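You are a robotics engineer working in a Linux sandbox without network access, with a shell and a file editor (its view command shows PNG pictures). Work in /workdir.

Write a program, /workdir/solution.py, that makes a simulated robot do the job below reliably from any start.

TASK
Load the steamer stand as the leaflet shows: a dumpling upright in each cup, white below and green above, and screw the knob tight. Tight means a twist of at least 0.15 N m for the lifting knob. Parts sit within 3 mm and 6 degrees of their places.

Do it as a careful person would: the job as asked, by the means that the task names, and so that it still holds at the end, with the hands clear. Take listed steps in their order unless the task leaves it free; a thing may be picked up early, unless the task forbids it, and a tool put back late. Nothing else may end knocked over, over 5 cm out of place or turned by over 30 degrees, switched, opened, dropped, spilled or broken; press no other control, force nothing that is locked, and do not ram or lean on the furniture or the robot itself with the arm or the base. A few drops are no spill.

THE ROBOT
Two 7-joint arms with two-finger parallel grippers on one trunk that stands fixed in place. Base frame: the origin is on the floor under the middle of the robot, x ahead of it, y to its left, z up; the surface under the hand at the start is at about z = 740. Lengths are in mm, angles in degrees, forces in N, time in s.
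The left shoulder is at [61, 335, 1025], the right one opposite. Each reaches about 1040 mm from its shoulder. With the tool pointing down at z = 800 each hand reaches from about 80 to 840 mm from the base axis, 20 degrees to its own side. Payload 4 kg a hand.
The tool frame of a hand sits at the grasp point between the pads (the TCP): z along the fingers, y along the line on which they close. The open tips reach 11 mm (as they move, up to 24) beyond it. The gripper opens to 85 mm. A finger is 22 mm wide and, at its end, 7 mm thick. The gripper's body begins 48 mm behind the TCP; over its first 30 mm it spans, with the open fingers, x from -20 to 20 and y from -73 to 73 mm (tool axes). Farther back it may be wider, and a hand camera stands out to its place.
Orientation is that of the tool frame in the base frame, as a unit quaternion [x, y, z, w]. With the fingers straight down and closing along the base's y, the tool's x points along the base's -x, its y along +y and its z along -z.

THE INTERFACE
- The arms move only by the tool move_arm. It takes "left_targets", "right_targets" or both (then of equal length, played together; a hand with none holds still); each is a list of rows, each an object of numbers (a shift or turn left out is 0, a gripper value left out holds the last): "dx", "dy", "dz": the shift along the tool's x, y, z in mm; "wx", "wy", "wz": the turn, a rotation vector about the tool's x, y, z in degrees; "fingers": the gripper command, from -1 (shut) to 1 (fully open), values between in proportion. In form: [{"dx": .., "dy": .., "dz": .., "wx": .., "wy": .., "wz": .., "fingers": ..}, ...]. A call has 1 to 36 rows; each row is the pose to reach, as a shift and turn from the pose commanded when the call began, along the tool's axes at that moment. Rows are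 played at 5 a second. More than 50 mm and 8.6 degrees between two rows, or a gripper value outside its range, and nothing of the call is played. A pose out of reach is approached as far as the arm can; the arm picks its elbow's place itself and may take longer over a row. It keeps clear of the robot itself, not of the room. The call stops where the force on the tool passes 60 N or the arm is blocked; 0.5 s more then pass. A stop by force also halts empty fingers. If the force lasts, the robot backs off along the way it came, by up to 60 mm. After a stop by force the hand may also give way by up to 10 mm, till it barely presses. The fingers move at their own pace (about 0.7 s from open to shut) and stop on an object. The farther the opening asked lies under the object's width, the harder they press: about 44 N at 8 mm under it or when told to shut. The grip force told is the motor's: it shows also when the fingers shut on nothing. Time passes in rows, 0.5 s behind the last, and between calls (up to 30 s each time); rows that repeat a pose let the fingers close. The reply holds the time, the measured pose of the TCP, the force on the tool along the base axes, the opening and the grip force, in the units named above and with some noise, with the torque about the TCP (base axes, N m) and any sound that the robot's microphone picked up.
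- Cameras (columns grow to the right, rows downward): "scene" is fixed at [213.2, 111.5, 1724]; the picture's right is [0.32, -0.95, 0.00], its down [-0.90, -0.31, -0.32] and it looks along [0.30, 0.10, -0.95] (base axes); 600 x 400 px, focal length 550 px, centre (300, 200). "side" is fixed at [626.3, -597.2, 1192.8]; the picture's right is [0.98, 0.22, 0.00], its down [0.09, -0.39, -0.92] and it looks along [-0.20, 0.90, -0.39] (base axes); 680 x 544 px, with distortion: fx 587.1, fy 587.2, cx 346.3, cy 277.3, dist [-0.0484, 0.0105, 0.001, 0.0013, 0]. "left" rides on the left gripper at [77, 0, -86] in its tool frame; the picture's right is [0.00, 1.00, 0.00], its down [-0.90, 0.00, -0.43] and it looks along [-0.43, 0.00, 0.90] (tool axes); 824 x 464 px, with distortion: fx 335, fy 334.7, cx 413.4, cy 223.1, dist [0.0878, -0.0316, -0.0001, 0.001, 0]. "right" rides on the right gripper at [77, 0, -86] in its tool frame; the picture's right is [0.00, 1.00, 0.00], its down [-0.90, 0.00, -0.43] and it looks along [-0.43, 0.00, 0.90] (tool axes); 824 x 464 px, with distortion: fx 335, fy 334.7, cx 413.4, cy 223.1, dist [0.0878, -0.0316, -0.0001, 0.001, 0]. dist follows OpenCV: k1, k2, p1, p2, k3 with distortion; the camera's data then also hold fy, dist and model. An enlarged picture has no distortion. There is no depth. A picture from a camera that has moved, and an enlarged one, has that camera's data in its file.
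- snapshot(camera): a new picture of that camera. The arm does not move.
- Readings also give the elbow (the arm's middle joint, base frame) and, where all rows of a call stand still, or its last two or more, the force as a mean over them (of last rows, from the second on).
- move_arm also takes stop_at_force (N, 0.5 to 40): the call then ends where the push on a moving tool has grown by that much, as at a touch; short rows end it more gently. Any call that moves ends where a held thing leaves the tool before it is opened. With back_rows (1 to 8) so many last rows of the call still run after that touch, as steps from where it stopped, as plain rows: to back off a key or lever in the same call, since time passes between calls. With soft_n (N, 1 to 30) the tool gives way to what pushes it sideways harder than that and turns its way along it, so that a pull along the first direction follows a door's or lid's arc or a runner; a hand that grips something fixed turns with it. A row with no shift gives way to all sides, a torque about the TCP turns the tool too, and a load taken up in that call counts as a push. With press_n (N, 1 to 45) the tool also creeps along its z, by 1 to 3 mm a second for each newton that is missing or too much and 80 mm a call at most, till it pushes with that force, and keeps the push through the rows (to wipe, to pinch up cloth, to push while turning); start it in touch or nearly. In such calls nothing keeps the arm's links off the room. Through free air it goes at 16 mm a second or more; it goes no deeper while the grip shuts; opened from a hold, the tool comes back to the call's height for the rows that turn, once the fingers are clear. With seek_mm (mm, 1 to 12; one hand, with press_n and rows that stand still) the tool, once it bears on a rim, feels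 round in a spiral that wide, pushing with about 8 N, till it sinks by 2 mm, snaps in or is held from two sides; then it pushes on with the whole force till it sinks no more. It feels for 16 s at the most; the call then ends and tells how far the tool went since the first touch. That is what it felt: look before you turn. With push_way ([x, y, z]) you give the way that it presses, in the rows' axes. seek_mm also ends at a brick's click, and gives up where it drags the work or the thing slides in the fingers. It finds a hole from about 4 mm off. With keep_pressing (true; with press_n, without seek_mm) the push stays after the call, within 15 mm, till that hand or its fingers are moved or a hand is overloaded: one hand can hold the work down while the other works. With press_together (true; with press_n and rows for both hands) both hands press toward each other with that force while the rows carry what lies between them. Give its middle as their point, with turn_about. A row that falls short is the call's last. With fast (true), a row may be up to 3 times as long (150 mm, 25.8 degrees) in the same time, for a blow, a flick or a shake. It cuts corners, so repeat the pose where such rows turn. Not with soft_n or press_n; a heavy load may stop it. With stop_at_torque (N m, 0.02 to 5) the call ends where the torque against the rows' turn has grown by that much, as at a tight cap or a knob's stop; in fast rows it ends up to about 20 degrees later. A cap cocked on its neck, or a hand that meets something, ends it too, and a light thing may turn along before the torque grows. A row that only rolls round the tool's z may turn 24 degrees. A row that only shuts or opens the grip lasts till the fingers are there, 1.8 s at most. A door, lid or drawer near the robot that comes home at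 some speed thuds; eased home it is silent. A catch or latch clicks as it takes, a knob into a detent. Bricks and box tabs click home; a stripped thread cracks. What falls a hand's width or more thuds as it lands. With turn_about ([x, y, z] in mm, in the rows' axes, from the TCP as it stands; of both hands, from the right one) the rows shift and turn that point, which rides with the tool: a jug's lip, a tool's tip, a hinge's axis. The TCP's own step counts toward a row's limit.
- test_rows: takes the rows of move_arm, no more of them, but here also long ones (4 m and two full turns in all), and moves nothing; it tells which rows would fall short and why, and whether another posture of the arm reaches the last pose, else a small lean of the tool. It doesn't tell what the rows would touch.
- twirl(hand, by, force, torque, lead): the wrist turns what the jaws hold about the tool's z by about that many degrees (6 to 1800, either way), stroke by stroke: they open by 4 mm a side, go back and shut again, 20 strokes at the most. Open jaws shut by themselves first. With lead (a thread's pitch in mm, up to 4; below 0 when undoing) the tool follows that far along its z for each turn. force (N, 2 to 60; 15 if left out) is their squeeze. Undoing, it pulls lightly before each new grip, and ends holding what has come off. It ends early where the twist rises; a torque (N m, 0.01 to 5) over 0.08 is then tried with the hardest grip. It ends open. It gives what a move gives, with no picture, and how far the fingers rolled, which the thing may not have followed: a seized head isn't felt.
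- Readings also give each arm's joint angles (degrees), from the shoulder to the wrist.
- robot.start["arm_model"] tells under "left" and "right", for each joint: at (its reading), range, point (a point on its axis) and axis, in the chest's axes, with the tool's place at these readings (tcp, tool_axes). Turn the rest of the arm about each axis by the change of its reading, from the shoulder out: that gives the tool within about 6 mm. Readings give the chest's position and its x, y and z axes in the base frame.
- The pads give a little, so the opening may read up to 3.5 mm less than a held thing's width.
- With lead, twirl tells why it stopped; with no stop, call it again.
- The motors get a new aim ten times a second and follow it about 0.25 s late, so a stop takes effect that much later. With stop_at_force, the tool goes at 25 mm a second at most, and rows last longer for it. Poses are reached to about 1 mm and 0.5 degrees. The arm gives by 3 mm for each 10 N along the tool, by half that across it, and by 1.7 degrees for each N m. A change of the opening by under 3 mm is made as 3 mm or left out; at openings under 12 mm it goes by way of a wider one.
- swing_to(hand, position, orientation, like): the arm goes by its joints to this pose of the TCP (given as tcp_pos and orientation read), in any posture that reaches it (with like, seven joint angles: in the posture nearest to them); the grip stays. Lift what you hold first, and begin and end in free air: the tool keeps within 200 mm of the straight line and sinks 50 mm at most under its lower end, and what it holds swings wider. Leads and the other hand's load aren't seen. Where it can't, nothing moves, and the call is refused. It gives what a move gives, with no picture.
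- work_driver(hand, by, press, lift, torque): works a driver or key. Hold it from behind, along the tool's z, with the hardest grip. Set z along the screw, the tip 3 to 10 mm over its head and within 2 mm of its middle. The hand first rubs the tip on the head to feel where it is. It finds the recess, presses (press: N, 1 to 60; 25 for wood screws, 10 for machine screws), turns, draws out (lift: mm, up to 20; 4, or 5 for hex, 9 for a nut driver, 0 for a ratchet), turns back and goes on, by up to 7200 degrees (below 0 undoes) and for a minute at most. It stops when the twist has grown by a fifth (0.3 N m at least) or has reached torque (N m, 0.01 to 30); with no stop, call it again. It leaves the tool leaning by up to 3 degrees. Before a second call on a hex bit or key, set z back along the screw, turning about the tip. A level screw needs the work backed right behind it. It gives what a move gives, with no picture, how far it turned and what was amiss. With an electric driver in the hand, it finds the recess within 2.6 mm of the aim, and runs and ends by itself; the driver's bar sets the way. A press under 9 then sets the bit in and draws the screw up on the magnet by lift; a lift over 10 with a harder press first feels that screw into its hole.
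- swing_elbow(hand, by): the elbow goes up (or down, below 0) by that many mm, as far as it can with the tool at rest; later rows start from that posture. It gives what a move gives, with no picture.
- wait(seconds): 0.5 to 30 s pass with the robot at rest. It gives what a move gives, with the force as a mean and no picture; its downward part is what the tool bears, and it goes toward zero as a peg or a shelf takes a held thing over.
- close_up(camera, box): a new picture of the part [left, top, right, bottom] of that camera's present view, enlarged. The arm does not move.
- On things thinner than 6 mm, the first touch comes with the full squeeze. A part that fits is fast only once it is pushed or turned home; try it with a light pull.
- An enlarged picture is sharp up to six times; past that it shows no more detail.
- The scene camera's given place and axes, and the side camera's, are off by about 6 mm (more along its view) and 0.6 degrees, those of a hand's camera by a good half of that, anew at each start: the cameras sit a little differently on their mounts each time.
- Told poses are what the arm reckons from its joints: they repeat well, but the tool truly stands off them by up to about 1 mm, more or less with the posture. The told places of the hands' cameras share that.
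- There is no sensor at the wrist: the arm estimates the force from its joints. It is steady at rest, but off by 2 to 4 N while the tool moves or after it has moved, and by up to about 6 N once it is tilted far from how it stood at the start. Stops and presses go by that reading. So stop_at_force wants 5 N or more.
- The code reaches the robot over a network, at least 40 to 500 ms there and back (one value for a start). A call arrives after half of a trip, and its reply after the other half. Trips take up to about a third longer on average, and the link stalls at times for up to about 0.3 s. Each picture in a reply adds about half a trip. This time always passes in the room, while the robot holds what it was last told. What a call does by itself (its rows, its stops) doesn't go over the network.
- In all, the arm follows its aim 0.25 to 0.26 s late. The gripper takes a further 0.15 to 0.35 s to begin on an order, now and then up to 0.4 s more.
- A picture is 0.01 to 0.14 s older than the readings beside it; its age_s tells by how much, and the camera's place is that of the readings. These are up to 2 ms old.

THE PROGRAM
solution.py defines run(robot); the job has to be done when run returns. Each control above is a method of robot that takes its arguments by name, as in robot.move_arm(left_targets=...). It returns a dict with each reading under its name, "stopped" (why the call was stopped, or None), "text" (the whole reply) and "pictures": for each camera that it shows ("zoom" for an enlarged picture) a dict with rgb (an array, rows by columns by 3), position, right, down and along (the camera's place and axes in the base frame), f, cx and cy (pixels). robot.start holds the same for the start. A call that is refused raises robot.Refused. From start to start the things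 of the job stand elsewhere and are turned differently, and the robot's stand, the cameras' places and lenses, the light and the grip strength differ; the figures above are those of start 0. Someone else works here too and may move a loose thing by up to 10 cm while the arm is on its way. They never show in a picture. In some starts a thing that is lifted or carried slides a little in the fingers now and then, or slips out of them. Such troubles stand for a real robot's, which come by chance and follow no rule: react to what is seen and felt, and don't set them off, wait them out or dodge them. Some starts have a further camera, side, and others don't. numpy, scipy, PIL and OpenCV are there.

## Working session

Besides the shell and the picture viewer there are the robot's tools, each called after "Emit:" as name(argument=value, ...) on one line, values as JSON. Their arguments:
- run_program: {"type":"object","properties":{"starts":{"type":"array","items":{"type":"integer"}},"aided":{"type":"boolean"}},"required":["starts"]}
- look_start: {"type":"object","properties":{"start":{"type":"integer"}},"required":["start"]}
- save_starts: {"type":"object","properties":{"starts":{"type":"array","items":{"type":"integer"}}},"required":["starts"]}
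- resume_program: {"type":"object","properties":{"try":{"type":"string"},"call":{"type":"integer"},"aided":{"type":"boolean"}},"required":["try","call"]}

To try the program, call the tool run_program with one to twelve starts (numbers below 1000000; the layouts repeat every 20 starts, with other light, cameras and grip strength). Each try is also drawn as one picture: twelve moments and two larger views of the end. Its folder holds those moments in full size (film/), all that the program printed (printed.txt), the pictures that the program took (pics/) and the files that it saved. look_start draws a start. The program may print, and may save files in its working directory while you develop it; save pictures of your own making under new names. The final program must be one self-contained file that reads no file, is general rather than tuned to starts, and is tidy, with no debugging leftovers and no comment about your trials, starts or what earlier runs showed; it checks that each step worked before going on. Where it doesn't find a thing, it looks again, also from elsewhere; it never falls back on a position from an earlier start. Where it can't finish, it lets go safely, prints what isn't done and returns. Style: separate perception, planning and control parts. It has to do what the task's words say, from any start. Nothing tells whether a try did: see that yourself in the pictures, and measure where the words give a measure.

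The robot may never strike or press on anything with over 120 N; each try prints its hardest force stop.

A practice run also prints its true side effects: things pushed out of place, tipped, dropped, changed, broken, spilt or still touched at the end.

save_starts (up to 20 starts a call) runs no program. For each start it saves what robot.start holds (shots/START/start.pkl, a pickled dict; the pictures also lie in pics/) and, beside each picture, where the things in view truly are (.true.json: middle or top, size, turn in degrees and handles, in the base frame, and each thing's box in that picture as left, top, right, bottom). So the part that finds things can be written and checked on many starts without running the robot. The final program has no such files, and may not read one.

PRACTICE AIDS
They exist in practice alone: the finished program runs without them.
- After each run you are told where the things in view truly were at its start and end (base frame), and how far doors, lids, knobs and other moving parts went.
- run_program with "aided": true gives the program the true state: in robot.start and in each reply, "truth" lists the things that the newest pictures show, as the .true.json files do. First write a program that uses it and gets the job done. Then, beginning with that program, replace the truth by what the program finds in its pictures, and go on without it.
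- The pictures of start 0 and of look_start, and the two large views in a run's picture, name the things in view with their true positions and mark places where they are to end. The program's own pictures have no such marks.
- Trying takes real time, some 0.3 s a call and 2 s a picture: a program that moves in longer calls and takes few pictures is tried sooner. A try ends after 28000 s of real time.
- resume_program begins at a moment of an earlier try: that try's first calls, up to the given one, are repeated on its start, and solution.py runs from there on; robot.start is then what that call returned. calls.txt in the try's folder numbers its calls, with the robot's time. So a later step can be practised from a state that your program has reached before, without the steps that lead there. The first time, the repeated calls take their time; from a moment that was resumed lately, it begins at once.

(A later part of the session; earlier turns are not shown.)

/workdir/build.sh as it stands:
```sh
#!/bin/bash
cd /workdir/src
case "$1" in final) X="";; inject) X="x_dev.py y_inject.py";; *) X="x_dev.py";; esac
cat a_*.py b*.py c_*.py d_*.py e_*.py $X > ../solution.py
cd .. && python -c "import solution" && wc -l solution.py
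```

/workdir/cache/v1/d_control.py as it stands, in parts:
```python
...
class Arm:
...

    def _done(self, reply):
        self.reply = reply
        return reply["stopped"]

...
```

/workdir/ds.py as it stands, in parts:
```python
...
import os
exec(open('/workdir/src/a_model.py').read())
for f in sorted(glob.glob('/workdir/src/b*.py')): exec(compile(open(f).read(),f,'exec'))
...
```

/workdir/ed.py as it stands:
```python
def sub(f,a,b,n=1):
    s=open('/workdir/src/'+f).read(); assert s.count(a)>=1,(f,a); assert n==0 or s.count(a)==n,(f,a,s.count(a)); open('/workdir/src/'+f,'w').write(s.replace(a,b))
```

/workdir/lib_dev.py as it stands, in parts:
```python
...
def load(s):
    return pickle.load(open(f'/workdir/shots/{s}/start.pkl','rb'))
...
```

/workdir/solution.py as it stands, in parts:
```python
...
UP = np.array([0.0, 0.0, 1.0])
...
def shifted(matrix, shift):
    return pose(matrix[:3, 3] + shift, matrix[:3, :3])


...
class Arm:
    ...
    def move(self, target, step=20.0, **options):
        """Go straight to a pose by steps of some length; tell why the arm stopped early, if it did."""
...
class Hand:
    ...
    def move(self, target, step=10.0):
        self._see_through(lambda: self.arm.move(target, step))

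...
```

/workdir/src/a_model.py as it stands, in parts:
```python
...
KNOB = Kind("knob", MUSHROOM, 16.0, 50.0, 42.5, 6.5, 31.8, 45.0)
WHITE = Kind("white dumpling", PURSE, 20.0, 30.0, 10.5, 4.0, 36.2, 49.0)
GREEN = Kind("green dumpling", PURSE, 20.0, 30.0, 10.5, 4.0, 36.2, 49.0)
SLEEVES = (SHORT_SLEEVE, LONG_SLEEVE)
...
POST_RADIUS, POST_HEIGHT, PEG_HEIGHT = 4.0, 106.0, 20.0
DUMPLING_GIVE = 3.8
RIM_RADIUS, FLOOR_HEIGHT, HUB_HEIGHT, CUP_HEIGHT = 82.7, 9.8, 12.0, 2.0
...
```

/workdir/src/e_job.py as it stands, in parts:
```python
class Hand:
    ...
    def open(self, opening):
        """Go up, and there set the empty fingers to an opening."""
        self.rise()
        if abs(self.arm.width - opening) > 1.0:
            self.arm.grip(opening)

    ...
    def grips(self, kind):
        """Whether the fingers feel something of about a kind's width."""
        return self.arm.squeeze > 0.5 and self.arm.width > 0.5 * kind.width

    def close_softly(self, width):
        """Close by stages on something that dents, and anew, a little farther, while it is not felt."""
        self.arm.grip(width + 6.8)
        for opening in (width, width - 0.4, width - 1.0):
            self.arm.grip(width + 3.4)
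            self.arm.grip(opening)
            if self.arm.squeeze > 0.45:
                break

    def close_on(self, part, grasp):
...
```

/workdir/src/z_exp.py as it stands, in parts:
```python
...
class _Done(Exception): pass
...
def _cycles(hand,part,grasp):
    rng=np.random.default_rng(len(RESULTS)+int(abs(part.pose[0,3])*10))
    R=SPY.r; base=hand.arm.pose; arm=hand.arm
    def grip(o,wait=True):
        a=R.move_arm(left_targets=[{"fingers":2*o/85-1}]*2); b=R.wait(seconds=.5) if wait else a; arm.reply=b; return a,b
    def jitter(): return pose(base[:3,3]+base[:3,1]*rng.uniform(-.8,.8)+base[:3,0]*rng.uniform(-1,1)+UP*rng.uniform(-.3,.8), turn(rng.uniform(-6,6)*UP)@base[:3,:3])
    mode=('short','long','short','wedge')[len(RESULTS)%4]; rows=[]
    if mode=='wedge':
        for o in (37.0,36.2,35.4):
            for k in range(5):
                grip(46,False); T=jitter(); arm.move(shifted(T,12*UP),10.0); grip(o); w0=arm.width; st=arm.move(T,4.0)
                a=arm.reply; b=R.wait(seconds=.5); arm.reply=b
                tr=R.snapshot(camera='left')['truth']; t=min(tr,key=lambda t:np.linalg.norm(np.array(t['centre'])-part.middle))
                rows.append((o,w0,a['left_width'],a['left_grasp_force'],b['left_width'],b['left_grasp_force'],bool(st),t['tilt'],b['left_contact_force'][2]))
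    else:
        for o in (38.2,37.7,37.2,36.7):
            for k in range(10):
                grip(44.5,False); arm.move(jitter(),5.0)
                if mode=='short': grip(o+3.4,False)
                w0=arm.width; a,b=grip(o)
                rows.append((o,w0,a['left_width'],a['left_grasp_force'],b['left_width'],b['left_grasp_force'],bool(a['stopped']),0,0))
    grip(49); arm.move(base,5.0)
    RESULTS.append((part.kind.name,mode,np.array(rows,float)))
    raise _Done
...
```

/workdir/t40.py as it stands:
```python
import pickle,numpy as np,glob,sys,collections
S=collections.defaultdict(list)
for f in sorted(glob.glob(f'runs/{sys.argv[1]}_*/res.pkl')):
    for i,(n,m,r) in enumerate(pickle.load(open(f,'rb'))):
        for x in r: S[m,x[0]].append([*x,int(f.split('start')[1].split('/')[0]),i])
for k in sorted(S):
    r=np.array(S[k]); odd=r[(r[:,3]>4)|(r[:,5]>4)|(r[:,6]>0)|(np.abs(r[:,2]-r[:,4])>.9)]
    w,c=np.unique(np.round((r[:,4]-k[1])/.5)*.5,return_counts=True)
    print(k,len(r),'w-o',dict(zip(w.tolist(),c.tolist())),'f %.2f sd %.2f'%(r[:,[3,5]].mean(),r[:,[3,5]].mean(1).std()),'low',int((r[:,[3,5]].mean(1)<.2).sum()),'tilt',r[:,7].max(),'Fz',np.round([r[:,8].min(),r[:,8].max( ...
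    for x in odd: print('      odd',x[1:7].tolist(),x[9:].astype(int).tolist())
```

```bash
cd /workdir; grep -hE "skip|END|Error|Trace" runs/043_*/printed.txt | cut -c1-200; python t40.py 043
```

```text
END 398 1865.3 tight False rolled 0 elbow 382.1 0 wall 513.0 cpu 21
END 394 1775.1 tight False rolled 0 elbow 387.0 0 wall 513.0 cpu 21
END 393 2079.7 tight False rolled 0 elbow 437.0 0 wall 612.0 cpu 22
END 395 1759.2 tight False rolled 0 elbow 411.9 0 wall 510.0 cpu 22
END 399 1789.5 tight False rolled 0 elbow 381.0 0 wall 513.0 cpu 21
('long', np.float64(36.7)) 100 w-o {-1.5: 1, -1.0: 8, 0.0: 29, 0.5: 47, 1.0: 15} f 0.83 sd 0.40 low 7 tilt 0.0 Fz [0. 0.]
      odd [43.9, 37.2, 0.4, 37.6, 0.7, 1.0] [47, 1]
      odd [44.4, 37.2, 0.0, 37.2, 0.6, 1.0] [47, 5]
      odd [43.9, 37.2, 0.0, 37.9, 0.9, 1.0] [47, 5]
      odd [45.1, 37.2, 0.1, 37.2, 0.6, 1.0] [47, 5]
      odd [44.4, 39.1, 0.0, 36.8, 1.2, 1.0] [47, 5]
      odd [45.1, 36.8, 0.0, 37.2, 1.0, 1.0] [47, 5]
      odd [44.8, 36.8, 0.0, 37.2, 0.4, 1.0] [51, 1]
('long', np.float64(37.2)) 100 w-o {0.0: 21, 0.5: 65, 1.0: 14} f 0.55 sd 0.35 low 25 tilt 0.0 Fz [0. 0.]
      odd [44.4, 37.6, 0.2, 37.9, 0.1, 1.0] [47, 1]
      odd [44.4, 37.6, 0.1, 37.9, 0.4, 1.0] [47, 1]
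      odd [44.9, 37.6, 0.1, 37.9, 1.0, 1.0] [47, 1]
('long', np.float64(37.7)) 100 w-o {-0.0: 28, 0.5: 67, 1.0: 5} f 0.29 sd 0.31 low 57 tilt 0.0 Fz [0. 0.]
('long', np.float64(38.2)) 100 w-o {-0.5: 1, 0.0: 65, 0.5: 34} f 0.12 sd 0.16 low 84 tilt 0.0 Fz [0. 0.]
('short', np.float64(36.7)) 200 w-o {-4.0: 1, -1.5: 4, -1.0: 11, -0.5: 1, 0.0: 64, 0.5: 77, 1.0: 42} f 1.27 sd 1.81 low 8 tilt 0.0 Fz [0. 0.]
      odd [40.1, 31.5, 13.3, 37.6, 0.8, 0.0] [40, 2]
      odd [40.1, 34.4, 21.9, 37.6, 1.0, 0.0] [40, 2]
      odd [40.5, 37.2, 0.2, 37.6, 0.6, 1.0] [40, 2]
      odd [40.1, 31.5, 0.2, 37.6, 0.3, 0.0] [40, 4]
      odd [40.0, 35.2, 17.1, 37.6, 1.1, 0.0] [47, 0]
      odd [40.4, 39.1, 0.0, 37.2, 0.4, 0.0] [47, 0]
      odd [40.0, 32.9, 12.4, 37.2, 1.2, 0.0] [47, 0]
      odd [40.0, 36.4, 7.6, 37.2, 1.1, 0.0] [47, 2]
      odd [40.4, 36.4, 11.5, 37.2, 0.8, 0.0] [47, 2]
      odd [40.0, 39.1, 0.1, 37.2, 0.9, 0.0] [47, 4]
      odd [40.0, 31.9, 10.4, 37.2, 0.4, 0.0] [47, 4]
      odd [40.0, 34.0, 14.5, 37.2, 0.5, 0.0] [47, 6]
      odd [40.0, 33.6, 13.6, 37.2, 0.9, 0.0] [47, 6]
      odd [40.0, 36.0, 11.3, 37.6, 1.2, 0.0] [47, 6]
      odd [40.0, 40.0, 0.1, 37.2, 0.4, 0.0] [47, 6]
      odd [40.4, 32.5, 23.1, 36.9, 0.1, 0.0] [50, 2]
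      odd [40.0, 36.0, 4.6, 35.5, 2.5, 0.0] [51, 4]
      odd [40.0, 46.5, 0.0, 32.5, 21.7, 0.0] [51, 4]
('short', np.float64(37.2)) 200 w-o {-1.5: 1, -1.0: 3, 0.0: 40, 0.5: 113, 1.0: 43} f 0.78 sd 1.23 low 33 tilt 0.0 Fz [0. 0.]
      odd [40.5, 35.5, 19.8, 38.0, 1.2, 0.0] [40, 2]
      odd [40.9, 34.4, 0.1, 37.6, 1.0, 0.0] [40, 2]
      odd [40.9, 35.9, 0.1, 38.0, 1.1, 0.0] [40, 2]
      odd [40.9, 35.9, 0.0, 38.0, 0.3, 0.0] [40, 2]
      odd [40.9, 35.9, 0.2, 37.6, 0.8, 0.0] [40, 2]
      odd [40.9, 31.5, 12.1, 38.0, 0.9, 0.0] [40, 4]
      odd [40.8, 38.9, 0.5, 37.6, 0.5, 0.0] [47, 6]
      odd [40.4, 37.6, 5.8, 37.6, 0.4, 0.0] [47, 6]
      odd [40.4, 39.1, 0.2, 37.6, 0.7, 0.0] [47, 6]
      odd [40.4, 35.5, 17.5, 37.6, 0.6, 0.0] [47, 6]
      odd [40.5, 36.5, 17.6, 38.0, 0.7, 0.0] [51, 4]
('short', np.float64(37.7)) 200 w-o {-0.0: 59, 0.5: 137, 1.0: 4} f 0.31 sd 0.26 low 87 tilt 0.0 Fz [0. 0.]
('short', np.float64(38.2)) 200 w-o {-0.0: 126, 0.5: 74} f 0.19 sd 0.23 low 144 tilt 0.0 Fz [0. 0.]
('wedge', np.float64(35.4)) 50 w-o {-4.0: 1, -1.5: 2, -1.0: 1, -0.5: 1, 0.0: 11, 0.5: 14, 1.0: 14, 1.5: 3, 2.0: 2, 9.5: 1} f 2.22 sd 1.88 low 4 tilt 2.0 Fz [-0.9  9.5]
      odd [35.9, 39.1, 2.0, 35.5, 1.6, 0.0] [40, 3]
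      odd [35.9, 40.9, 0.0, 35.5, 1.0, 0.0] [40, 7]
      odd [36.0, 42.0, 2.0, 34.0, 2.2, 0.0] [44, 3]
      odd [36.0, 39.6, 1.6, 35.6, 0.8, 0.0] [44, 7]
      odd [35.6, 45.2, 1.1, 36.0, 1.1, 0.0] [44, 7]
      odd [36.0, 37.2, 4.9, 31.6, 12.6, 0.0] [47, 3]
      odd [36.0, 36.0, 2.2, 36.0, 1.3, 1.0] [47, 7]
      odd [35.5, 36.0, 1.6, 45.1, 0.1, 0.0] [47, 7]
      odd [35.6, 34.0, 19.1, 35.6, 0.1, 0.0] [50, 3]
      odd [35.6, 36.4, 2.3, 34.4, 6.8, 0.0] [50, 7]
      odd [36.0, 35.2, 14.1, 36.0, 1.1, 0.0] [51, 3]
('wedge', np.float64(36.2)) 50 w-o {-1.5: 3, -1.0: 1, -0.5: 2, 0.0: 6, 0.5: 17, 1.0: 15, 1.5: 4, 2.0: 1, 4.0: 1} f 1.77 sd 0.73 low 0 tilt 2.0 Fz [-0.7 10.8]
      odd [36.5, 38.0, 3.7, 35.9, 1.9, 0.0] [40, 3]
      odd [36.5, 34.4, 2.6, 37.2, 0.3, 0.0] [40, 3]
      odd [36.5, 34.0, 2.8, 37.2, 0.3, 0.0] [40, 3]
      odd [36.9, 45.2, 1.9, 37.2, 0.8, 0.0] [40, 7]
      odd [36.4, 34.0, 3.4, 37.2, 0.5, 0.0] [44, 3]
      odd [36.8, 34.0, 3.2, 37.2, 0.3, 0.0] [44, 3]
      odd [36.8, 37.2, 9.1, 36.8, 0.8, 0.0] [44, 7]
      odd [36.4, 37.6, 3.8, 40.0, 0.1, 0.0] [50, 3]
      odd [36.4, 38.0, 3.9, 36.9, 2.1, 0.0] [50, 3]
      odd [36.9, 36.4, 4.3, 36.4, 0.1, 0.0] [50, 3]
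      odd [36.4, 34.0, 3.3, 37.2, 1.1, 0.0] [50, 7]
      odd [36.8, 34.0, 3.7, 37.2, 0.3, 0.0] [51, 7]
('wedge', np.float64(37.0)) 50 w-o {-0.0: 10, 0.5: 31, 1.0: 5, 1.5: 4} f 1.05 sd 0.99 low 11 tilt 1.0 Fz [-1.8  8.4]
      odd [37.2, 35.1, 2.9, 38.0, 0.5, 0.0] [40, 3]
      odd [37.6, 46.4, 0.1, 37.2, 0.8, 0.0] [40, 7]
      odd [37.2, 34.8, 2.6, 38.0, 0.5, 0.0] [44, 7]
      odd [37.2, 41.2, 2.1, 37.2, 0.6, 0.0] [47, 7]
      odd [37.6, 46.8, 0.1, 37.6, 0.9, 0.0] [50, 3]
      odd [37.2, 38.4, 4.2, 38.4, 3.2, 0.0] [50, 3]
      odd [36.8, 37.5, 2.6, 38.5, 3.8, 0.0] [51, 7]
      odd [37.5, 35.2, 3.0, 38.5, 0.6, 0.0] [51, 7]
```

```bash
cd /workdir && ./build.sh && python - <<'EOF'
import pickle,numpy as np,glob
for f in sorted(glob.glob('runs/043_*/res.pkl')):
    for i,(n,m,r) in enumerate(pickle.load(open(f,'rb'))):
        if m=='wedge': continue
        odd=(r[:,3]>4)|(r[:,5]>4)|(r[:,6]>0)|(np.abs(r[:,2]-r[:,4])>.9)
        second=(r[:,4]-r[:,0]<-.7)&~odd
        print(f[9:16],i,m[:2],' | '.join(f"{o}: w{r[k&~odd,4].mean():.1f} f{r[k&~odd][:,[3,5]].mean():.2f} K{odd[k].sum()} s{second[k].sum()}" for o in (38.2,37.7,37.2,36.7) for k in [r[:,0]==o]))
EOF
```

```text
2208 solution.py
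start40 0 sh 38.2: w38.6 f0.34 K0 s0 | 37.7: w38.0 f0.40 K0 s0 | 37.2: w37.6 f0.61 K0 s0 | 36.7: w36.9 f1.21 K0 s2
start40 1 lo 38.2: w38.4 f0.12 K0 s0 | 37.7: w38.0 f0.34 K0 s0 | 37.2: w37.6 f0.35 K0 s0 | 36.7: w36.8 f1.05 K0 s2
start40 2 sh 38.2: w38.6 f0.38 K0 s0 | 37.7: w38.1 f0.60 K0 s0 | 37.2: w37.3 f0.71 K5 s1 | 36.7: w37.1 f0.75 K3 s0
start40 4 sh 38.2: w38.6 f0.29 K0 s0 | 37.7: w38.1 f0.46 K0 s0 | 37.2: w37.6 f0.43 K1 s0 | 36.7: w37.1 f0.39 K1 s0
start40 5 lo 38.2: w38.3 f0.10 K0 s0 | 37.7: w37.9 f0.18 K0 s0 | 37.2: w37.6 f0.71 K0 s0 | 36.7: w37.3 f0.85 K0 s0
start40 6 sh 38.2: w38.4 f0.04 K0 s0 | 37.7: w38.0 f0.33 K0 s0 | 37.2: w37.6 f0.43 K0 s0 | 36.7: w37.3 f0.81 K0 s0
start44 0 sh 38.2: w38.4 f0.15 K0 s0 | 37.7: w38.0 f0.39 K0 s0 | 37.2: w37.6 f0.43 K0 s0 | 36.7: w36.8 f0.93 K0 s2
start44 1 lo 38.2: w38.4 f0.04 K0 s0 | 37.7: w37.9 f0.32 K0 s0 | 37.2: w37.5 f0.56 K0 s0 | 36.7: w36.6 f1.02 K0 s2
start44 2 sh 38.2: w38.3 f0.22 K0 s0 | 37.7: w37.8 f0.31 K0 s0 | 37.2: w37.6 f0.58 K0 s0 | 36.7: w36.9 f0.88 K0 s1
start44 4 sh 38.2: w38.6 f0.40 K0 s0 | 37.7: w38.1 f0.38 K0 s0 | 37.2: w37.6 f0.57 K0 s0 | 36.7: w36.8 f1.16 K0 s2
start44 5 lo 38.2: w38.0 f0.11 K0 s0 | 37.7: w38.1 f0.18 K0 s0 | 37.2: w37.6 f0.56 K0 s0 | 36.7: w36.9 f1.01 K0 s1
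start44 6 sh 38.2: w38.0 f0.11 K0 s0 | 37.7: w38.2 f0.20 K0 s0 | 37.2: w37.6 f0.68 K0 s0 | 36.7: w37.0 f0.93 K0 s1
start47 0 sh 38.2: w38.4 f0.09 K0 s0 | 37.7: w37.8 f0.13 K0 s0 | 37.2: w37.6 f0.39 K0 s0 | 36.7: w37.3 f0.81 K3 s0
start47 1 lo 38.2: w38.5 f0.23 K0 s0 | 37.7: w38.1 f0.66 K0 s0 | 37.2: w37.6 f0.73 K3 s0 | 36.7: w37.2 f0.78 K1 s0
start47 2 sh 38.2: w38.4 f0.09 K0 s0 | 37.7: w37.9 f0.18 K0 s0 | 37.2: w37.6 f0.45 K0 s0 | 36.7: w37.2 f0.67 K2 s0
start47 4 sh 38.2: w38.5 f0.07 K0 s0 | 37.7: w37.9 f0.23 K0 s0 | 37.2: w37.8 f0.67 K0 s0 | 36.7: w37.2 f0.64 K2 s0
start47 5 lo 38.2: w38.9 f0.06 K0 s0 | 37.7: w37.9 f0.31 K0 s0 | 37.2: w37.6 f0.41 K0 s0 | 36.7: w37.2 f0.66 K5 s0
start47 6 sh 38.2: w38.8 f0.23 K0 s0 | 37.7: w38.2 f0.56 K0 s0 | 37.2: w37.7 f0.83 K4 s0 | 36.7: w37.0 f0.99 K4 s0
start50 0 sh 38.2: w38.4 f0.18 K0 s0 | 37.7: w38.1 f0.29 K0 s0 | 37.2: w37.7 f0.59 K0 s0 | 36.7: w37.0 f0.92 K0 s1
start50 1 lo 38.2: w38.2 f0.16 K0 s0 | 37.7: w38.4 f0.05 K0 s0 | 37.2: w37.6 f0.34 K0 s0 | 36.7: w37.0 f0.84 K0 s1
start50 2 sh 38.2: w38.1 f0.12 K0 s0 | 37.7: w38.0 f0.07 K0 s0 | 37.2: w37.6 f0.61 K0 s0 | 36.7: w36.9 f0.51 K1 s1
start50 4 sh 38.2: w38.8 f0.13 K0 s0 | 37.7: w38.0 f0.41 K0 s0 | 37.2: w37.2 f0.94 K0 s2 | 36.7: w36.9 f0.66 K0 s1
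start50 5 lo 38.2: w38.4 f0.22 K0 s0 | 37.7: w37.9 f0.32 K0 s0 | 37.2: w37.6 f0.71 K0 s0 | 36.7: w36.8 f0.99 K0 s2
start50 6 sh 38.2: w38.4 f0.07 K0 s0 | 37.7: w38.4 f0.10 K0 s0 | 37.2: w37.7 f0.68 K0 s0 | 36.7: w37.0 f0.88 K0 s1
start51 0 sh 38.2: w38.5 f0.14 K0 s0 | 37.7: w37.9 f0.26 K0 s0 | 37.2: w37.5 f0.54 K0 s0 | 36.7: w37.1 f0.77 K0 s0
start51 1 lo 38.2: w38.5 f0.07 K0 s0 | 37.7: w38.0 f0.30 K0 s0 | 37.2: w37.5 f0.64 K0 s0 | 36.7: w37.2 f0.15 K1 s0
start51 2 sh 38.2: w38.5 f0.27 K0 s0 | 37.7: w37.9 f0.31 K0 s0 | 37.2: w37.5 f0.56 K0 s0 | 36.7: w37.0 f1.13 K0 s1
start51 4 sh 38.2: w38.6 f0.37 K0 s0 | 37.7: w38.1 f0.54 K0 s0 | 37.2: w37.4 f0.79 K1 s1 | 36.7: w36.9 f1.06 K2 s1
start51 5 lo 38.2: w38.8 f0.11 K0 s0 | 37.7: w38.2 f0.27 K0 s0 | 37.2: w37.5 f0.63 K0 s0 | 36.7: w36.9 f1.03 K0 s1
start51 6 sh 38.2: w38.0 f0.07 K0 s0 | 37.7: w38.0 f0.10 K0 s0 | 37.2: w37.5 f0.87 K0 s0 | 36.7: w37.1 f0.87 K0 s0
```

```bash
cd /workdir && python - <<'EOF'
s=open('src/z_exp.py').read()
a=s.index("    mode=('short'"); b=s.index("    grip(49); arm.move(base,5.0)")
s=s[:a]+'''    mode='hold'; rows=[]
    def where():
        tr=R.snapshot(camera='left')['truth']; t=min(tr,key=lambda t:np.linalg.norm(np.array(t['centre'])-part.middle)); return np.array(t['centre'],float),t['tilt']
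    for o in (37.7,37.7,38.2,38.2,38.7,37.2):
        grip(45,False); c0,_=where()
        if np.linalg.norm(c0-part.middle)>4: break
        T=jitter(); T=shifted(T,(c0-part.middle)*[1,1,0]); arm.move(T,5.0); grip(o+3.4,False); grip(o)
        F=[arm.squeeze]+[R.wait(seconds=.5)['left_grasp_force'] for _ in range(4)]; w=arm.width
        inv=np.linalg.inv(arm.pose)[:3,:3]
        def rows_of(S): return [dict(zip(('dx','dy','dz'),(inv@np.array(s,float)).tolist())) for s in S]
        up=R.move_arm(left_targets=rows_of([(0,0,10),(0,0,10)])); c1,t1=where()
        sh=R.move_arm(left_targets=rows_of([(0,0,40),(0,0,40),(0,0,2),(0,0,40),(0,0,2),(0,0,40),(-40,0,40),(0,0,40),(0,40,40),(0,0,40),(0,0,0),(0,0,0)])); arm.reply=sh
        arm.move(shifted(T,10*UP),10.0); c2,t2=where(); arm.move(shifted(T,.5*UP),5.0)
        rows.append((o,w,np.mean(F),max(F),c1[2]-c0[2],c2[2]-c0[2],np.linalg.norm((c2-c1)[:2]),t2,bool(up['stopped']),bool(sh['stopped'])))
'''+s[b:]
open('src/z_exp.py','w').write(s)
EOF
./build.sh && cat src/z_exp.py >> solution.py && python -c "import solution"
cat > t41.py <<'EOF'
import pickle,numpy as np,glob,sys
r=np.vstack([x[2] for f in sorted(glob.glob(f'runs/{sys.argv[1]}_*/res.pkl')) for x in pickle.load(open(f,'rb')) if len(x[2])])
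for lo,hi in ((0,.1),(.1,.15),(.15,.2),(.2,.3),(.3,.4),(.4,.55),(.55,.8),(.8,30)):
    k=r[(r[:,2]>=lo)&(r[:,2]<hi)]
    if len(k): print(lo,hi,len(k),'lifted',int((k[:,4]>8).sum()),'kept',int((k[:,5]>8).sum()),'dz2',np.sort(k[:,5]).round().astype(int).tolist()[:12],'tilt',k[:,7].max(),'stops',k[:,8].sum(),k[:,9].sum())
for o in np.unique(r[:,0]): k=r[r[:,0]==o]; print(o,len(k),'kept',int((k[:,5]>8).sum()),'f',k[:,2].mean().round(2))
EOF
```

```text
2208 solution.py
```

Emit:
run_program(starts=[41,47,48], aided=true)

```text
start 41: the program ran to its end; ended at 969 s after 803 calls; force stops 0; side effects: none; picture: runs/044_start41/film.png
truly, at the start (base frame, mm): steamer stand middle [502.0, 265.0, 793.0], turned -92.0 degrees; short sleeve middle [352.0, 309.0, 758.0], turned -83.0 degrees; steamer plate middle [443.0, 500.0, 751.0], turned -87.0 degrees; white potato dumpling middle [584.0, 539.0, 763.0], turned -90.0 degrees; white potato dumpling middle [584.0, 483.0, 763.0], turned -53.0 degrees; white potato dumpling middle [584.0, 427.0, 763.0], turned -16.0 degrees; white potato dumpling middle [584.0, 371.0, 763.0], turned 21.0 degrees; long sleeve middle [359.0, 252.0, 765.0], turned -83.0 degrees; steamer plate middle [422.0, 54.0, 751.0], turned -86.0 degrees; green potato dumpling middle [584.0, 159.0, 763.0], turned -90.0 degrees; green potato dumpling middle [584.0, 103.0, 763.0], turned -53.0 degrees; green potato dumpling middle [584.0, 47.0, 763.0], turned -16.0 degrees; green potato dumpling middle [584.0, -9.0, 763.0], turned 21.0 degrees; lifting knob middle [366.0, 194.0, 773.0], turned -83.0 degrees; three well tin middle [410.0, -165.0, 764.0], turned -90.0 degrees; green dumpling board middle [584.0, 75.0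, 744.0], turned -90.0 degrees
truly, at the end (base frame, mm): steamer stand middle [502.0, 265.0, 793.0], turned -92.0 degrees; short sleeve middle [352.0, 309.0, 758.0], turned -83.0 degrees; steamer plate middle [443.0, 500.0, 751.0], turned -87.0 degrees; white potato dumpling middle [580.0, 540.0, 763.0], turned -91.0 degrees; white potato dumpling middle [584.0, 465.0, 762.0], turned 69.0 degrees; white potato dumpling middle [586.0, 424.0, 763.0], turned -17.0 degrees; white potato dumpling middle [584.0, 370.0, 763.0], turned 18.0 degrees; long sleeve middle [359.0, 252.0, 765.0], turned -83.0 degrees; steamer plate middle [422.0, 54.0, 751.0], turned -86.0 degrees; green potato dumpling middle [582.0, 156.0, 763.0], turned -90.0 degrees; green potato dumpling middle [583.0, 103.0, 763.0], turned -49.0 degrees; green potato dumpling middle [583.0, 47.0, 763.0], turned -13.0 degrees; green potato dumpling middle [579.0, -9.0, 763.0], turned 17.0 degrees; lifting knob middle [366.0, 194.0, 773.0], turned -83.0 degrees; green dumpling board middle [584.0, 75.0, 744.0], turned -90.0 degrees; steamer stand leaflet middle [733.0, 289.0, 873.0], turned -91.0 degrees
                                                                                                                                                                                                                                                                                                                                                                                                                                                                                                                                                                                                                                                                                                                                                                                                                                                                                                                                                                                                                                                                                                                                                                                                                                                          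                                                                                                                                                                                                                                                                                                                                                                                                                                                                                                                                                                                                                                                                                                                                                                                                                                                                                                                                                                                                                                                                                                                                                                                                                                                                                                                                        .

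start 47: the program ran to its end; ended at 1136 s after 803 calls; force stops 0; side effects: none; picture: runs/044_start47/film.png
truly, at the start (base frame, mm): steamer stand middle [565.0, 265.0, 793.0], turned -92.0 degrees; short sleeve middle [383.0, 313.0, 758.0], turned -84.0 degrees; steamer plate middle [416.0, 451.0, 751.0], turned -92.0 degrees; white potato dumpling middle [583.0, 559.0, 763.0], turned -93.0 degrees; white potato dumpling middle [580.0, 503.0, 763.0], turned -56.0 degrees; white potato dumpling middle [577.0, 448.0, 763.0], turned -19.0 degrees; white potato dumpling middle [574.0, 392.0, 763.0], turned 18.0 degrees; long sleeve middle [389.0, 256.0, 765.0], turned -84.0 degrees; steamer plate middle [430.0, 47.0, 751.0], turned -89.0 degrees; green potato dumpling middle [587.0, 133.0, 763.0], turned -95.0 degrees; green potato dumpling middle [583.0, 77.0, 763.0], turned -58.0 degrees; green potato dumpling middle [579.0, 21.0, 763.0], turned -21.0 degrees; green potato dumpling middle [574.0, -35.0, 763.0], turned 16.0 degrees; lifting knob middle [396.0, 198.0, 773.0], turned -84.0 degrees; three well tin middle [410.0, -165.0, 764.0], turned -90.0 degrees; green dumpling board middle [581.0, 49.0, 744.0], turned -95.0 degrees
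truly, at the end (base frame, mm): steamer stand middle [565.0, 265.0, 793.0], turned -92.0 degrees; short sleeve middle [383.0, 313.0, 758.0], turned -84.0 degrees; steamer plate middle [416.0, 451.0, 751.0], turned -92.0 degrees; white potato dumpling middle [587.0, 561.0, 763.0], turned -92.0 degrees; white potato dumpling middle [579.0, 504.0, 763.0], turned -59.0 degrees; white potato dumpling middle [572.0, 450.0, 763.0], turned -25.0 degrees; white potato dumpling middle [573.0, 411.0, 763.0], turned 17.0 degrees; long sleeve middle [389.0, 256.0, 765.0], turned -84.0 degrees; steamer plate middle [430.0, 47.0, 751.0], turned -89.0 degrees; green potato dumpling middle [584.0, 133.0, 763.0], turned -98.0 degrees; green potato dumpling middle [584.0, 78.0, 763.0], turned -56.0 degrees; green potato dumpling middle [575.0, 20.0, 763.0], turned -19.0 degrees; green potato dumpling middle [572.0, -37.0, 763.0], turned 18.0 degrees; lifting knob middle [396.0, 198.0, 773.0], turned -84.0 degrees; green dumpling board middle [581.0, 49.0, 744.0], turned -95.0 degrees; quartered tin middle [575.0, -175.0, 764.0], turned -90.0 degrees
                                                                                                                                                                                                                                                                                                                                                                                                                                                                                                                                                                                                                                                                                                                                                                                                                                                                                                                                                                                                                                                                                                                                                                                                                                                                                               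                                                                                                                                                                                                                                                                                                                                                                                                                                                                                                                                                                                                                                                                                                                                                                                                                                                                                                                                                                                                                                                                                                                                                                                                                                                                                                   .

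start 48: the program ran to its end; ended at 914 s after 714 calls; force stops 0; side effects: none; picture: runs/044_start48/film.png
truly, at the start (base frame, mm): steamer stand middle [535.0, 165.0, 793.0], turned -90.0 degrees; short sleeve middle [363.0, 228.0, 758.0], turned -63.0 degrees; steamer plate middle [428.0, 367.0, 751.0], turned -90.0 degrees; white potato dumpling middle [573.0, 443.0, 763.0], turned -88.0 degrees; white potato dumpling middle [575.0, 387.0, 763.0], turned -51.0 degrees; white potato dumpling middle [577.0, 331.0, 763.0], turned -14.0 degrees; white potato dumpling middle [580.0, 275.0, 763.0], turned 23.0 degrees; long sleeve middle [389.0, 176.0, 765.0], turned -63.0 degrees; steamer plate middle [425.0, -47.0, 751.0], turned -83.0 degrees; green potato dumpling middle [571.0, 10.0, 763.0], turned -88.0 degrees; green potato dumpling middle [573.0, -46.0, 763.0], turned -51.0 degrees; green potato dumpling middle [575.0, -102.0, 763.0], turned -14.0 degrees; green potato dumpling middle [577.0, -158.0, 763.0], turned 23.0 degrees; lifting knob middle [415.0, 124.0, 773.0], turned -63.0 degrees; white dumpling board middle [576.0, 359.0, 744.0], turned -88.0 degrees; green dumpling board middle [574.0, -74.0, 744.0], turned -88.0 degrees
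truly, at the end (base frame, mm): steamer stand middle [535.0, 165.0, 793.0], turned -90.0 degrees; short sleeve middle [363.0, 228.0, 758.0], turned -63.0 degrees; steamer plate middle [428.0, 367.0, 751.0], turned -90.0 degrees; white potato dumpling middle [559.0, 483.0, 760.0], turned -90.0 degrees; white potato dumpling middle [576.0, 387.0, 763.0], turned -49.0 degrees; white potato dumpling middle [576.0, 330.0, 763.0], turned -16.0 degrees; white potato dumpling middle [578.0, 275.0, 763.0], turned 17.0 degrees; long sleeve middle [389.0, 176.0, 765.0], turned -63.0 degrees; steamer plate middle [425.0, -47.0, 751.0], turned -83.0 degrees; green potato dumpling middle [570.0, 10.0, 763.0], turned -87.0 degrees; green potato dumpling middle [570.0, -49.0, 763.0], turned -48.0 degrees; green potato dumpling middle [572.0, -103.0, 763.0], turned -14.0 degrees; green potato dumpling middle [574.0, -159.0, 763.0], turned 23.0 degrees; lifting knob middle [415.0, 124.0, 773.0], turned -63.0 degrees; white dumpling board middle [576.0, 359.0, 744.0], turned -88.0 degrees; ribbed tin middle [410.0, -440.0, 764.0], turned -90.0 degrees
                                                                                                                                                                                                                                                                                                                                                                                                                                                                                                                                                                                                                                                                                                                                                                                                                                                                                                                                                                                                                                                                                                                                                                                                                                                                                             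                                                                                                                                                                                                                                                                                                                                                                                                                                                                                                                                                                                                                                                                                                                                                                                                                                                                                                                                                                                                                                                                                                                                                                                                                                                                                                     .
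```

```bash
cd /workdir; grep -hE "skip|END|Error|Trace" runs/044_*/printed.txt | cut -c1-200; python t41.py 044
```

```text
END 226 969.3 tight False rolled 0 elbow 463.0 0 wall 612.0 cpu 21
END 235 1135.7 tight False rolled 0 elbow 434.2 0 wall 612.0 cpu 34
END 209 914.3 tight False rolled 0 elbow 408.1 0 wall 513.0 cpu 22
0 0.1 46 lifted 0 kept 0 dz2 [0, 0, 0, 0, 0, 0, 0, 0, 0, 0, 0, 0] tilt 0.0 stops 0.0 0.0
0.1 0.15 11 lifted 1 kept 0 dz2 [0, 0, 0, 0, 0, 0, 0, 0, 0, 0, 0] tilt 0.0 stops 0.0 1.0
0.15 0.2 1 lifted 0 kept 0 dz2 [0] tilt 0.0 stops 0.0 0.0
0.2 0.3 2 lifted 1 kept 0 dz2 [-3, 0] tilt 45.0 stops 0.0 0.0
0.3 0.4 8 lifted 8 kept 7 dz2 [-3, 9, 10, 10, 10, 10, 10, 11] tilt 127.0 stops 0.0 0.0
0.4 0.55 23 lifted 23 kept 22 dz2 [5, 9, 9, 9, 10, 10, 10, 10, 10, 10, 10, 10] tilt 46.0 stops 0.0 1.0
0.55 0.8 21 lifted 20 kept 21 dz2 [9, 9, 9, 9, 9, 9, 10, 10, 10, 10, 10, 10] tilt 10.0 stops 1.0 0.0
0.8 30 10 lifted 9 kept 10 dz2 [9, 9, 9, 10, 10, 10, 10, 10, 10, 10] tilt 1.0 stops 1.0 0.0
37.2 16 kept 14 f 0.7
37.7 47 kept 34 f 0.44
38.2 42 kept 12 f 0.18
38.7 17 kept 0 f 0.07
```

```bash
cd /workdir && mv src/z_exp.py cache/z_exp_044.py && grep -n "DUMPLING_GIVE\|\.squeeze\|grips(" src/*.py && python - <<'EOF'
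from ed import sub
sub('d_control.py','''    def _done(self, reply):
''','''    def steady_squeeze(self):
        """The grip force, told apart from the noise of single readings."""
        forces = []
        while len(forces) < 3 or len(forces) < 9 and max(forces) > 0.25:
            self._done(self.robot.wait(seconds=0.5))
            forces.append(self.squeeze)
        return float(np.median(forces))

    def _done(self, reply):
''')
sub('e_job.py','''        return self.arm.squeeze > 0.5 and self.arm.width > 0.5 * kind.width

    def close_softly(self, width):
        """Close by stages on something that dents, and anew, a little farther, while it is not felt."""
        self.arm.grip(width + 6.8)
        for opening in (width, width - 0.4, width - 1.0):
            self.arm.grip(width + 3.4)
            self.arm.grip(opening)
            if self.arm.squeeze > 0.45:
                break
''','''        return self.arm.width > 0.5 * kind.width and (self.arm.squeeze > 0.5 or self.arm.steady_squeeze() > 0.2)

    def close_softly(self, width):
        """Close on something that dents, each time anew and a little farther, till it is only just held."""
        for opening in width - 0.5 * np.arange(9):
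            self.arm.grip(opening + 6.5)
            self.arm.grip(opening)
            if self.arm.steady_squeeze() > SOFT_SQUEEZE:
                break
''')
sub('a_model.py','10.5, 4.0, 36.2, 49.0)\nGREEN','10.5, 4.0, 37.7, 49.0)\nGREEN')
sub('a_model.py','10.5, 4.0, 36.2, 49.0)','10.5, 4.0, 37.7, 49.0)')
sub('a_model.py','DUMPLING_GIVE = 3.8','DUMPLING_GIVE, SOFT_SQUEEZE = 1.3, 0.5')
EOF
grep -n "DUMPLING_GIVE" -B14 -A12 src/c_plan.py; cat src/y_inject.py; cat rep.sh
```

```text
src/a_model.py:91:DUMPLING_GIVE = 3.8
src/c_plan.py:467:            width = np.ptp(spread) - DUMPLING_GIVE * (kind in DUMPLINGS)
src/e_job.py:100:    def grips(self, kind):
src/e_job.py:102:        return self.arm.squeeze > 0.5 and self.arm.width > 0.5 * kind.width
src/e_job.py:110:            if self.arm.squeeze > 0.45:
src/e_job.py:119:            if not self.grips(kind):
src/e_job.py:129:        kind, guess, felt = self.load.part.kind, self.load_pose, self.grips(self.load.part.kind)
src/e_job.py:147:        elif not self.grips(load.part.kind):
src/x_dev.py:42:_wrap('measure_held',lambda r,v,kind,T,w,g: print(f"     #{SPY.n} held {kind.name} s={r.support:.2f} w={w} f={JOB.arm.squeeze} slid {np.round((r.pose-g)[:3,3]@T[:3,:3],1)} {difference(g,r.pose,True)[1]:.1f} {_truth(kind,r.pose)}"))
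453-        costs += drop ** 2 + np.abs(self.RESTING_PITCHES) / 50.0
454-        best = np.argmin(costs)
455-        middle = carry(tools[best] @ held, kind.height / 2 * UP)
456-        return costs[best], shifted(tools[best], (-middle[0], -middle[1], stance[best] + drop[best]))
457-
458-    def makeshift_grasps(self, part):
459-        """(Cost, grasp) of the ways to pinch a part in any attitude between fingers that close level."""
460-        kind, axis, points, floor = part.kind, part.pose[:3, 2], part.surface, self.world.floor_under(part)
461-        holds = kind.height * np.array([0.5, 0.3, 0.7]) if kind in SLEEVES else [kind.pinch_height]
462-        for yaw, hold in itertools.product(bearing(axis) + self.YAWS, holds):
463-            line, spot = heading(yaw + 90.0), carry(part.pose, hold * UP)
464-            slant, spread = abs(line @ axis), (points - spot) @ line
465-            if kind not in DUMPLINGS and 0.15 < slant < 0.97:
466-                continue
467:            width = np.ptp(spread) - DUMPLING_GIVE * (kind in DUMPLINGS)
468-            for pitch in self.MAKESHIFT_PITCHES:
469-                tool = self.pinch(kind, spot + (spread.min() + spread.max()) / 2 * line, yaw, pitch, width)
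470-                back = max(floor + headroom(round(width), pitch) - tool[2, 3], 0.0) / -tool[2, 2]
471-                if back < max(kind.pinch_depth - 2.5, 3.0):
472-                    tool = shifted(tool, -back * tool[:3, 2])
473-                    cost = 15.0 * slant + abs(hold - holds[0]) / 2.0 + back + abs(pitch) / 50.0
474-                    yield cost, Grasp(tool, width, round(np.ptp(spread) + 9.0), False)
475-
476-    def salvage(self, part):
477-        """The makeshift grasp by which a part is best picked up and turned upright."""
478-        world, rings, options = self.world, self.world.obstacles(but=part), []
479-        overhung = (world.top_plate is not None and part.middle[2] < world.top_plate.pose[2, 3]
_fetch=Job.fetch; _inj={}
CHANCE={SHORT_SLEEVE:.7,LONG_SLEEVE:.9,KNOB:.9,PLATE:.2,WHITE:.3,GREEN:.3}
def _fetch2(s,part):
    _fetch(s,part); w=s.world; n=len(w.fitted)
    rng=np.random.default_rng(int(abs(w.table*1e4))%100000+n)
    if s.hand.load is None or n in _inj: return
    _inj[n]=1
    if rng.random()>CHANCE[part.kind]: return
    how=rng.choice(['top','moving','moving','tilt','tilt','over']) if part.kind is not PLATE else rng.choice(['top','moving'])
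    T=s.arm.pose; width=s.arm.width; to=(w.stand.pose[:3,3]-T[:3,3])*[1,1,0]
    if how=='over': s.hand.go(shifted(T,to+rng.uniform(25,60)*heading(rng.uniform(0,360))))
    if how=='tilt':
        try: s.hand.go(tool_pose(T[:3,3]+to*rng.uniform(0,.3),bearing(T[:3,3]-s.arm.linkage.shoulder),-0) if 0 else tool_pose(T[:3,3]+to*rng.uniform(0,.3),bearing(T[:3,3]-s.arm.linkage.shoulder)+180,40))
        except Mishap as m:
            if s.hand.load is None: raise
    if how=='moving':
        d=to*rng.uniform(.1,.5); c=np.linalg.inv(T)@shifted(T,d); n=max(int(np.linalg.norm(d)/15),4); rows=[dict(dx=c[0,3]*i/n,dy=c[1,3]*i/n,dz=c[2,3]*i/n) for i in range(1,n+1)]
        for r in rows[-4:]: r['fingers']=2*part.kind.opening/85-1
        s.arm._rows(rows)
    s.arm.grip(part.kind.opening); s.arm.robot.wait(seconds=1.0); s.arm.grip(width if part.kind in DUMPLINGS else 0)
    print('DROP',part.kind.name,how,np.round(s.arm.pose[:3,3]))
    s.hand.check_load()
Job.fetch=_fetch2
#!/bin/bash
# short report of runs: troubles, stops, end
for d in /workdir/runs/$1*; do echo "== $(basename $d)"; grep -v '^\.\.\.' $d/printed.txt | grep -E "Trouble|Not done|END|Traceback|Error|thud|crack|height|  truth|held thing" | cut -c1-${2:-170} | sed 's/stopped in row [0-9]* (left hand): //; s/stopped (left hand): //; s/the held thing left the tool[^|]*/LEFT /'; done
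```

```bash
cd /workdir && ./build.sh && cp solution.py cache/dev_045.py
```

```text
2215 solution.py
```

Emit:
run_program(starts=[52,53,54,55,56,57,58,59,60,61,62,63], aided=true)

```text
start 52: the program ran to its end; ended at 1179 s after 621 calls; force stops 0; side effects: none; picture: runs/045_start52/film.png
truly, at the start (base frame, mm): steamer stand middle [535.0, 165.0, 793.0], turned -90.0 degrees; short sleeve middle [423.0, 237.0, 758.0], turned -88.0 degrees; steamer plate middle [405.0, 395.0, 751.0], turned -90.0 degrees; white potato dumpling middle [578.0, 457.0, 763.0], turned -92.0 degrees; white potato dumpling middle [576.0, 401.0, 763.0], turned -55.0 degrees; white potato dumpling middle [573.0, 345.0, 763.0], turned -18.0 degrees; white potato dumpling middle [571.0, 289.0, 763.0], turned 19.0 degrees; long sleeve middle [425.0, 179.0, 765.0], turned -88.0 degrees; steamer plate middle [415.0, -86.0, 751.0], turned -92.0 degrees; green potato dumpling middle [574.0, 47.0, 763.0], turned -87.0 degrees; green potato dumpling middle [577.0, -9.0, 763.0], turned -50.0 degrees; green potato dumpling middle [580.0, -65.0, 763.0], turned -13.0 degrees; green potato dumpling middle [583.0, -121.0, 763.0], turned 24.0 degrees; lifting knob middle [427.0, 121.0, 773.0], turned -88.0 degrees; white dumpling board middle [575.0, 373.0, 744.0], turned -92.0 degrees; peg board middle [425.0, 179.0, 750.0], turned -88.0 degrees
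truly, at the end (base frame, mm): steamer stand middle [535.0, 165.0, 793.0], turned -90.0 degrees; short sleeve middle [535.0, 164.0, 762.0], turned -88.0 degrees; steamer plate middle [536.0, 165.0, 783.0], turned -91.0 degrees; white potato dumpling middle [501.0, 199.0, 790.0], turned -77.0 degrees; white potato dumpling middle [570.0, 129.0, 790.0], turned -161.0 degrees; white potato dumpling middle [502.0, 132.0, 790.0], turned -33.0 degrees; white potato dumpling middle [570.0, 198.0, 790.0], turned 3.0 degrees; long sleeve middle [535.0, 165.0, 802.0], turned -89.0 degrees; steamer plate middle [535.0, 164.0, 830.0], turned -90.0 degrees; green potato dumpling middle [570.0, 198.0, 837.0], turned 18.0 degrees; green potato dumpling middle [501.0, 130.0, 837.0], turned 57.0 degrees; green potato dumpling middle [569.0, 130.0, 837.0], turned 2.0 degrees; green potato dumpling middle [501.0, 198.0, 837.0], turned 24.0 degrees; lifting knob middle [535.0, 165.0, 857.0], turned 27.0 degrees; peg board middle [425.0, 179.0, 750.0], turned -88.0 degrees; steamer stand leaflet middle [741.0, 146.0, 873.0], turned -93.0 degrees
                                                                                                                                                                                                                                                                                                                                                                                                                                                                                                                                                                                                                                                                                                                                                                                                                                                                                                                                                                                                                                                                                                                                                                                                                                                                                                    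                                                                                                                                                                                                                                                                                                                                                                                                                                                                                                                                                                                                                                                                                                                                                                                                                                                                                                                                                                                                                                                                                                                                                                                                                                                                                              .

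start 53: the program ran to its end; ended at 1129 s after 585 calls; force stops 0; side effects: none; picture: runs/045_start53/film.png
truly, at the start (base frame, mm): steamer stand middle [427.0, 162.0, 793.0], turned -91.0 degrees; short sleeve middle [272.0, 209.0, 758.0], turned -86.0 degrees; steamer plate middle [335.0, 393.0, 751.0], turned -88.0 degrees; white potato dumpling middle [484.0, 439.0, 763.0], turned -90.0 degrees; white potato dumpling middle [484.0, 383.0, 763.0], turned -53.0 degrees; white potato dumpling middle [484.0, 327.0, 763.0], turned -16.0 degrees; white potato dumpling middle [484.0, 271.0, 763.0], turned 21.0 degrees; long sleeve middle [276.0, 151.0, 765.0], turned -86.0 degrees; steamer plate middle [328.0, -49.0, 751.0], turned -100.0 degrees; green potato dumpling middle [487.0, 19.0, 763.0], turned -93.0 degrees; green potato dumpling middle [485.0, -37.0, 763.0], turned -56.0 degrees; green potato dumpling middle [482.0, -93.0, 763.0], turned -19.0 degrees; green potato dumpling middle [480.0, -149.0, 763.0], turned 18.0 degrees; lifting knob middle [280.0, 93.0, 773.0], turned -86.0 degrees; white dumpling board middle [484.0, 355.0, 744.0], turned -90.0 degrees; steamer stand leaflet middle [640.0, 150.0, 873.0], turned -89.0 degrees
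truly, at the end (base frame, mm): steamer stand middle [368.0, 229.0, 793.0], turned -100.0 degrees; short sleeve middle [368.0, 228.0, 762.0], turned 41.0 degrees; steamer plate middle [368.0, 229.0, 783.0], turned -92.0 degrees; white potato dumpling middle [335.0, 264.0, 790.0], turned -47.0 degrees; white potato dumpling middle [402.0, 195.0, 790.0], turned -159.0 degrees; white potato dumpling middle [332.0, 197.0, 790.0], turned -32.0 degrees; white potato dumpling middle [403.0, 263.0, 790.0], turned 19.0 degrees; long sleeve middle [368.0, 228.0, 802.0], turned 27.0 degrees; steamer plate middle [369.0, 229.0, 830.0], turned -92.0 degrees; green potato dumpling middle [405.0, 263.0, 837.0], turned 11.0 degrees; green potato dumpling middle [333.0, 195.0, 837.0], turned 48.0 degrees; green potato dumpling middle [402.0, 194.0, 837.0], turned -4.0 degrees; green potato dumpling middle [335.0, 265.0, 837.0], turned 17.0 degrees; lifting knob middle [368.0, 229.0, 857.0], turned -49.0 degrees; peg board middle [276.0, 151.0, 750.0], turned -86.0 degrees; white dumpling board middle [484.0, 355.0, 744.0], turned -90.0 degrees
                                                                                                                                                                                                                                                                                                                                                                                                                                                                                                                                                                                                                                                                                                                                                                                                                                                                                                                                                                                                                                                                                                                                                                                                                                                                                                   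                                                                                                                                                                                                                                                                                                                                                                                                                                                                                                                                                                                                                                                                                                                                                                                                                                                                                                                                                                                                                                                                                                                                                                                                                                                                                               .

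start 54: the program ran to its end; ended at 1099 s after 549 calls; force stops 0; side effects: none; picture: runs/045_start54/film.png
truly, at the start (base frame, mm): steamer stand middle [412.0, 263.0, 793.0], turned -89.0 degrees; short sleeve middle [264.0, 334.0, 758.0], turned -88.0 degrees; steamer plate middle [322.0, 478.0, 751.0], turned 94.0 degrees; white potato dumpling middle [490.0, 551.0, 763.0], turned -91.0 degrees; white potato dumpling middle [489.0, 495.0, 763.0], turned -54.0 degrees; white potato dumpling middle [488.0, 439.0, 763.0], turned -17.0 degrees; white potato dumpling middle [487.0, 383.0, 763.0], turned 20.0 degrees; long sleeve middle [266.0, 276.0, 765.0], turned -88.0 degrees; steamer plate middle [331.0, 70.0, 751.0], turned -85.0 degrees; green potato dumpling middle [476.0, 157.0, 763.0], turned -84.0 degrees; green potato dumpling middle [481.0, 101.0, 763.0], turned -47.0 degrees; green potato dumpling middle [487.0, 45.0, 763.0], turned -10.0 degrees; green potato dumpling middle [492.0, -10.0, 763.0], turned 27.0 degrees; lifting knob middle [268.0, 218.0, 773.0], turned -88.0 degrees; green dumpling board middle [484.0, 73.0, 744.0], turned -84.0 degrees; three well tin middle [310.0, -165.0, 764.0], turned -90.0 degrees
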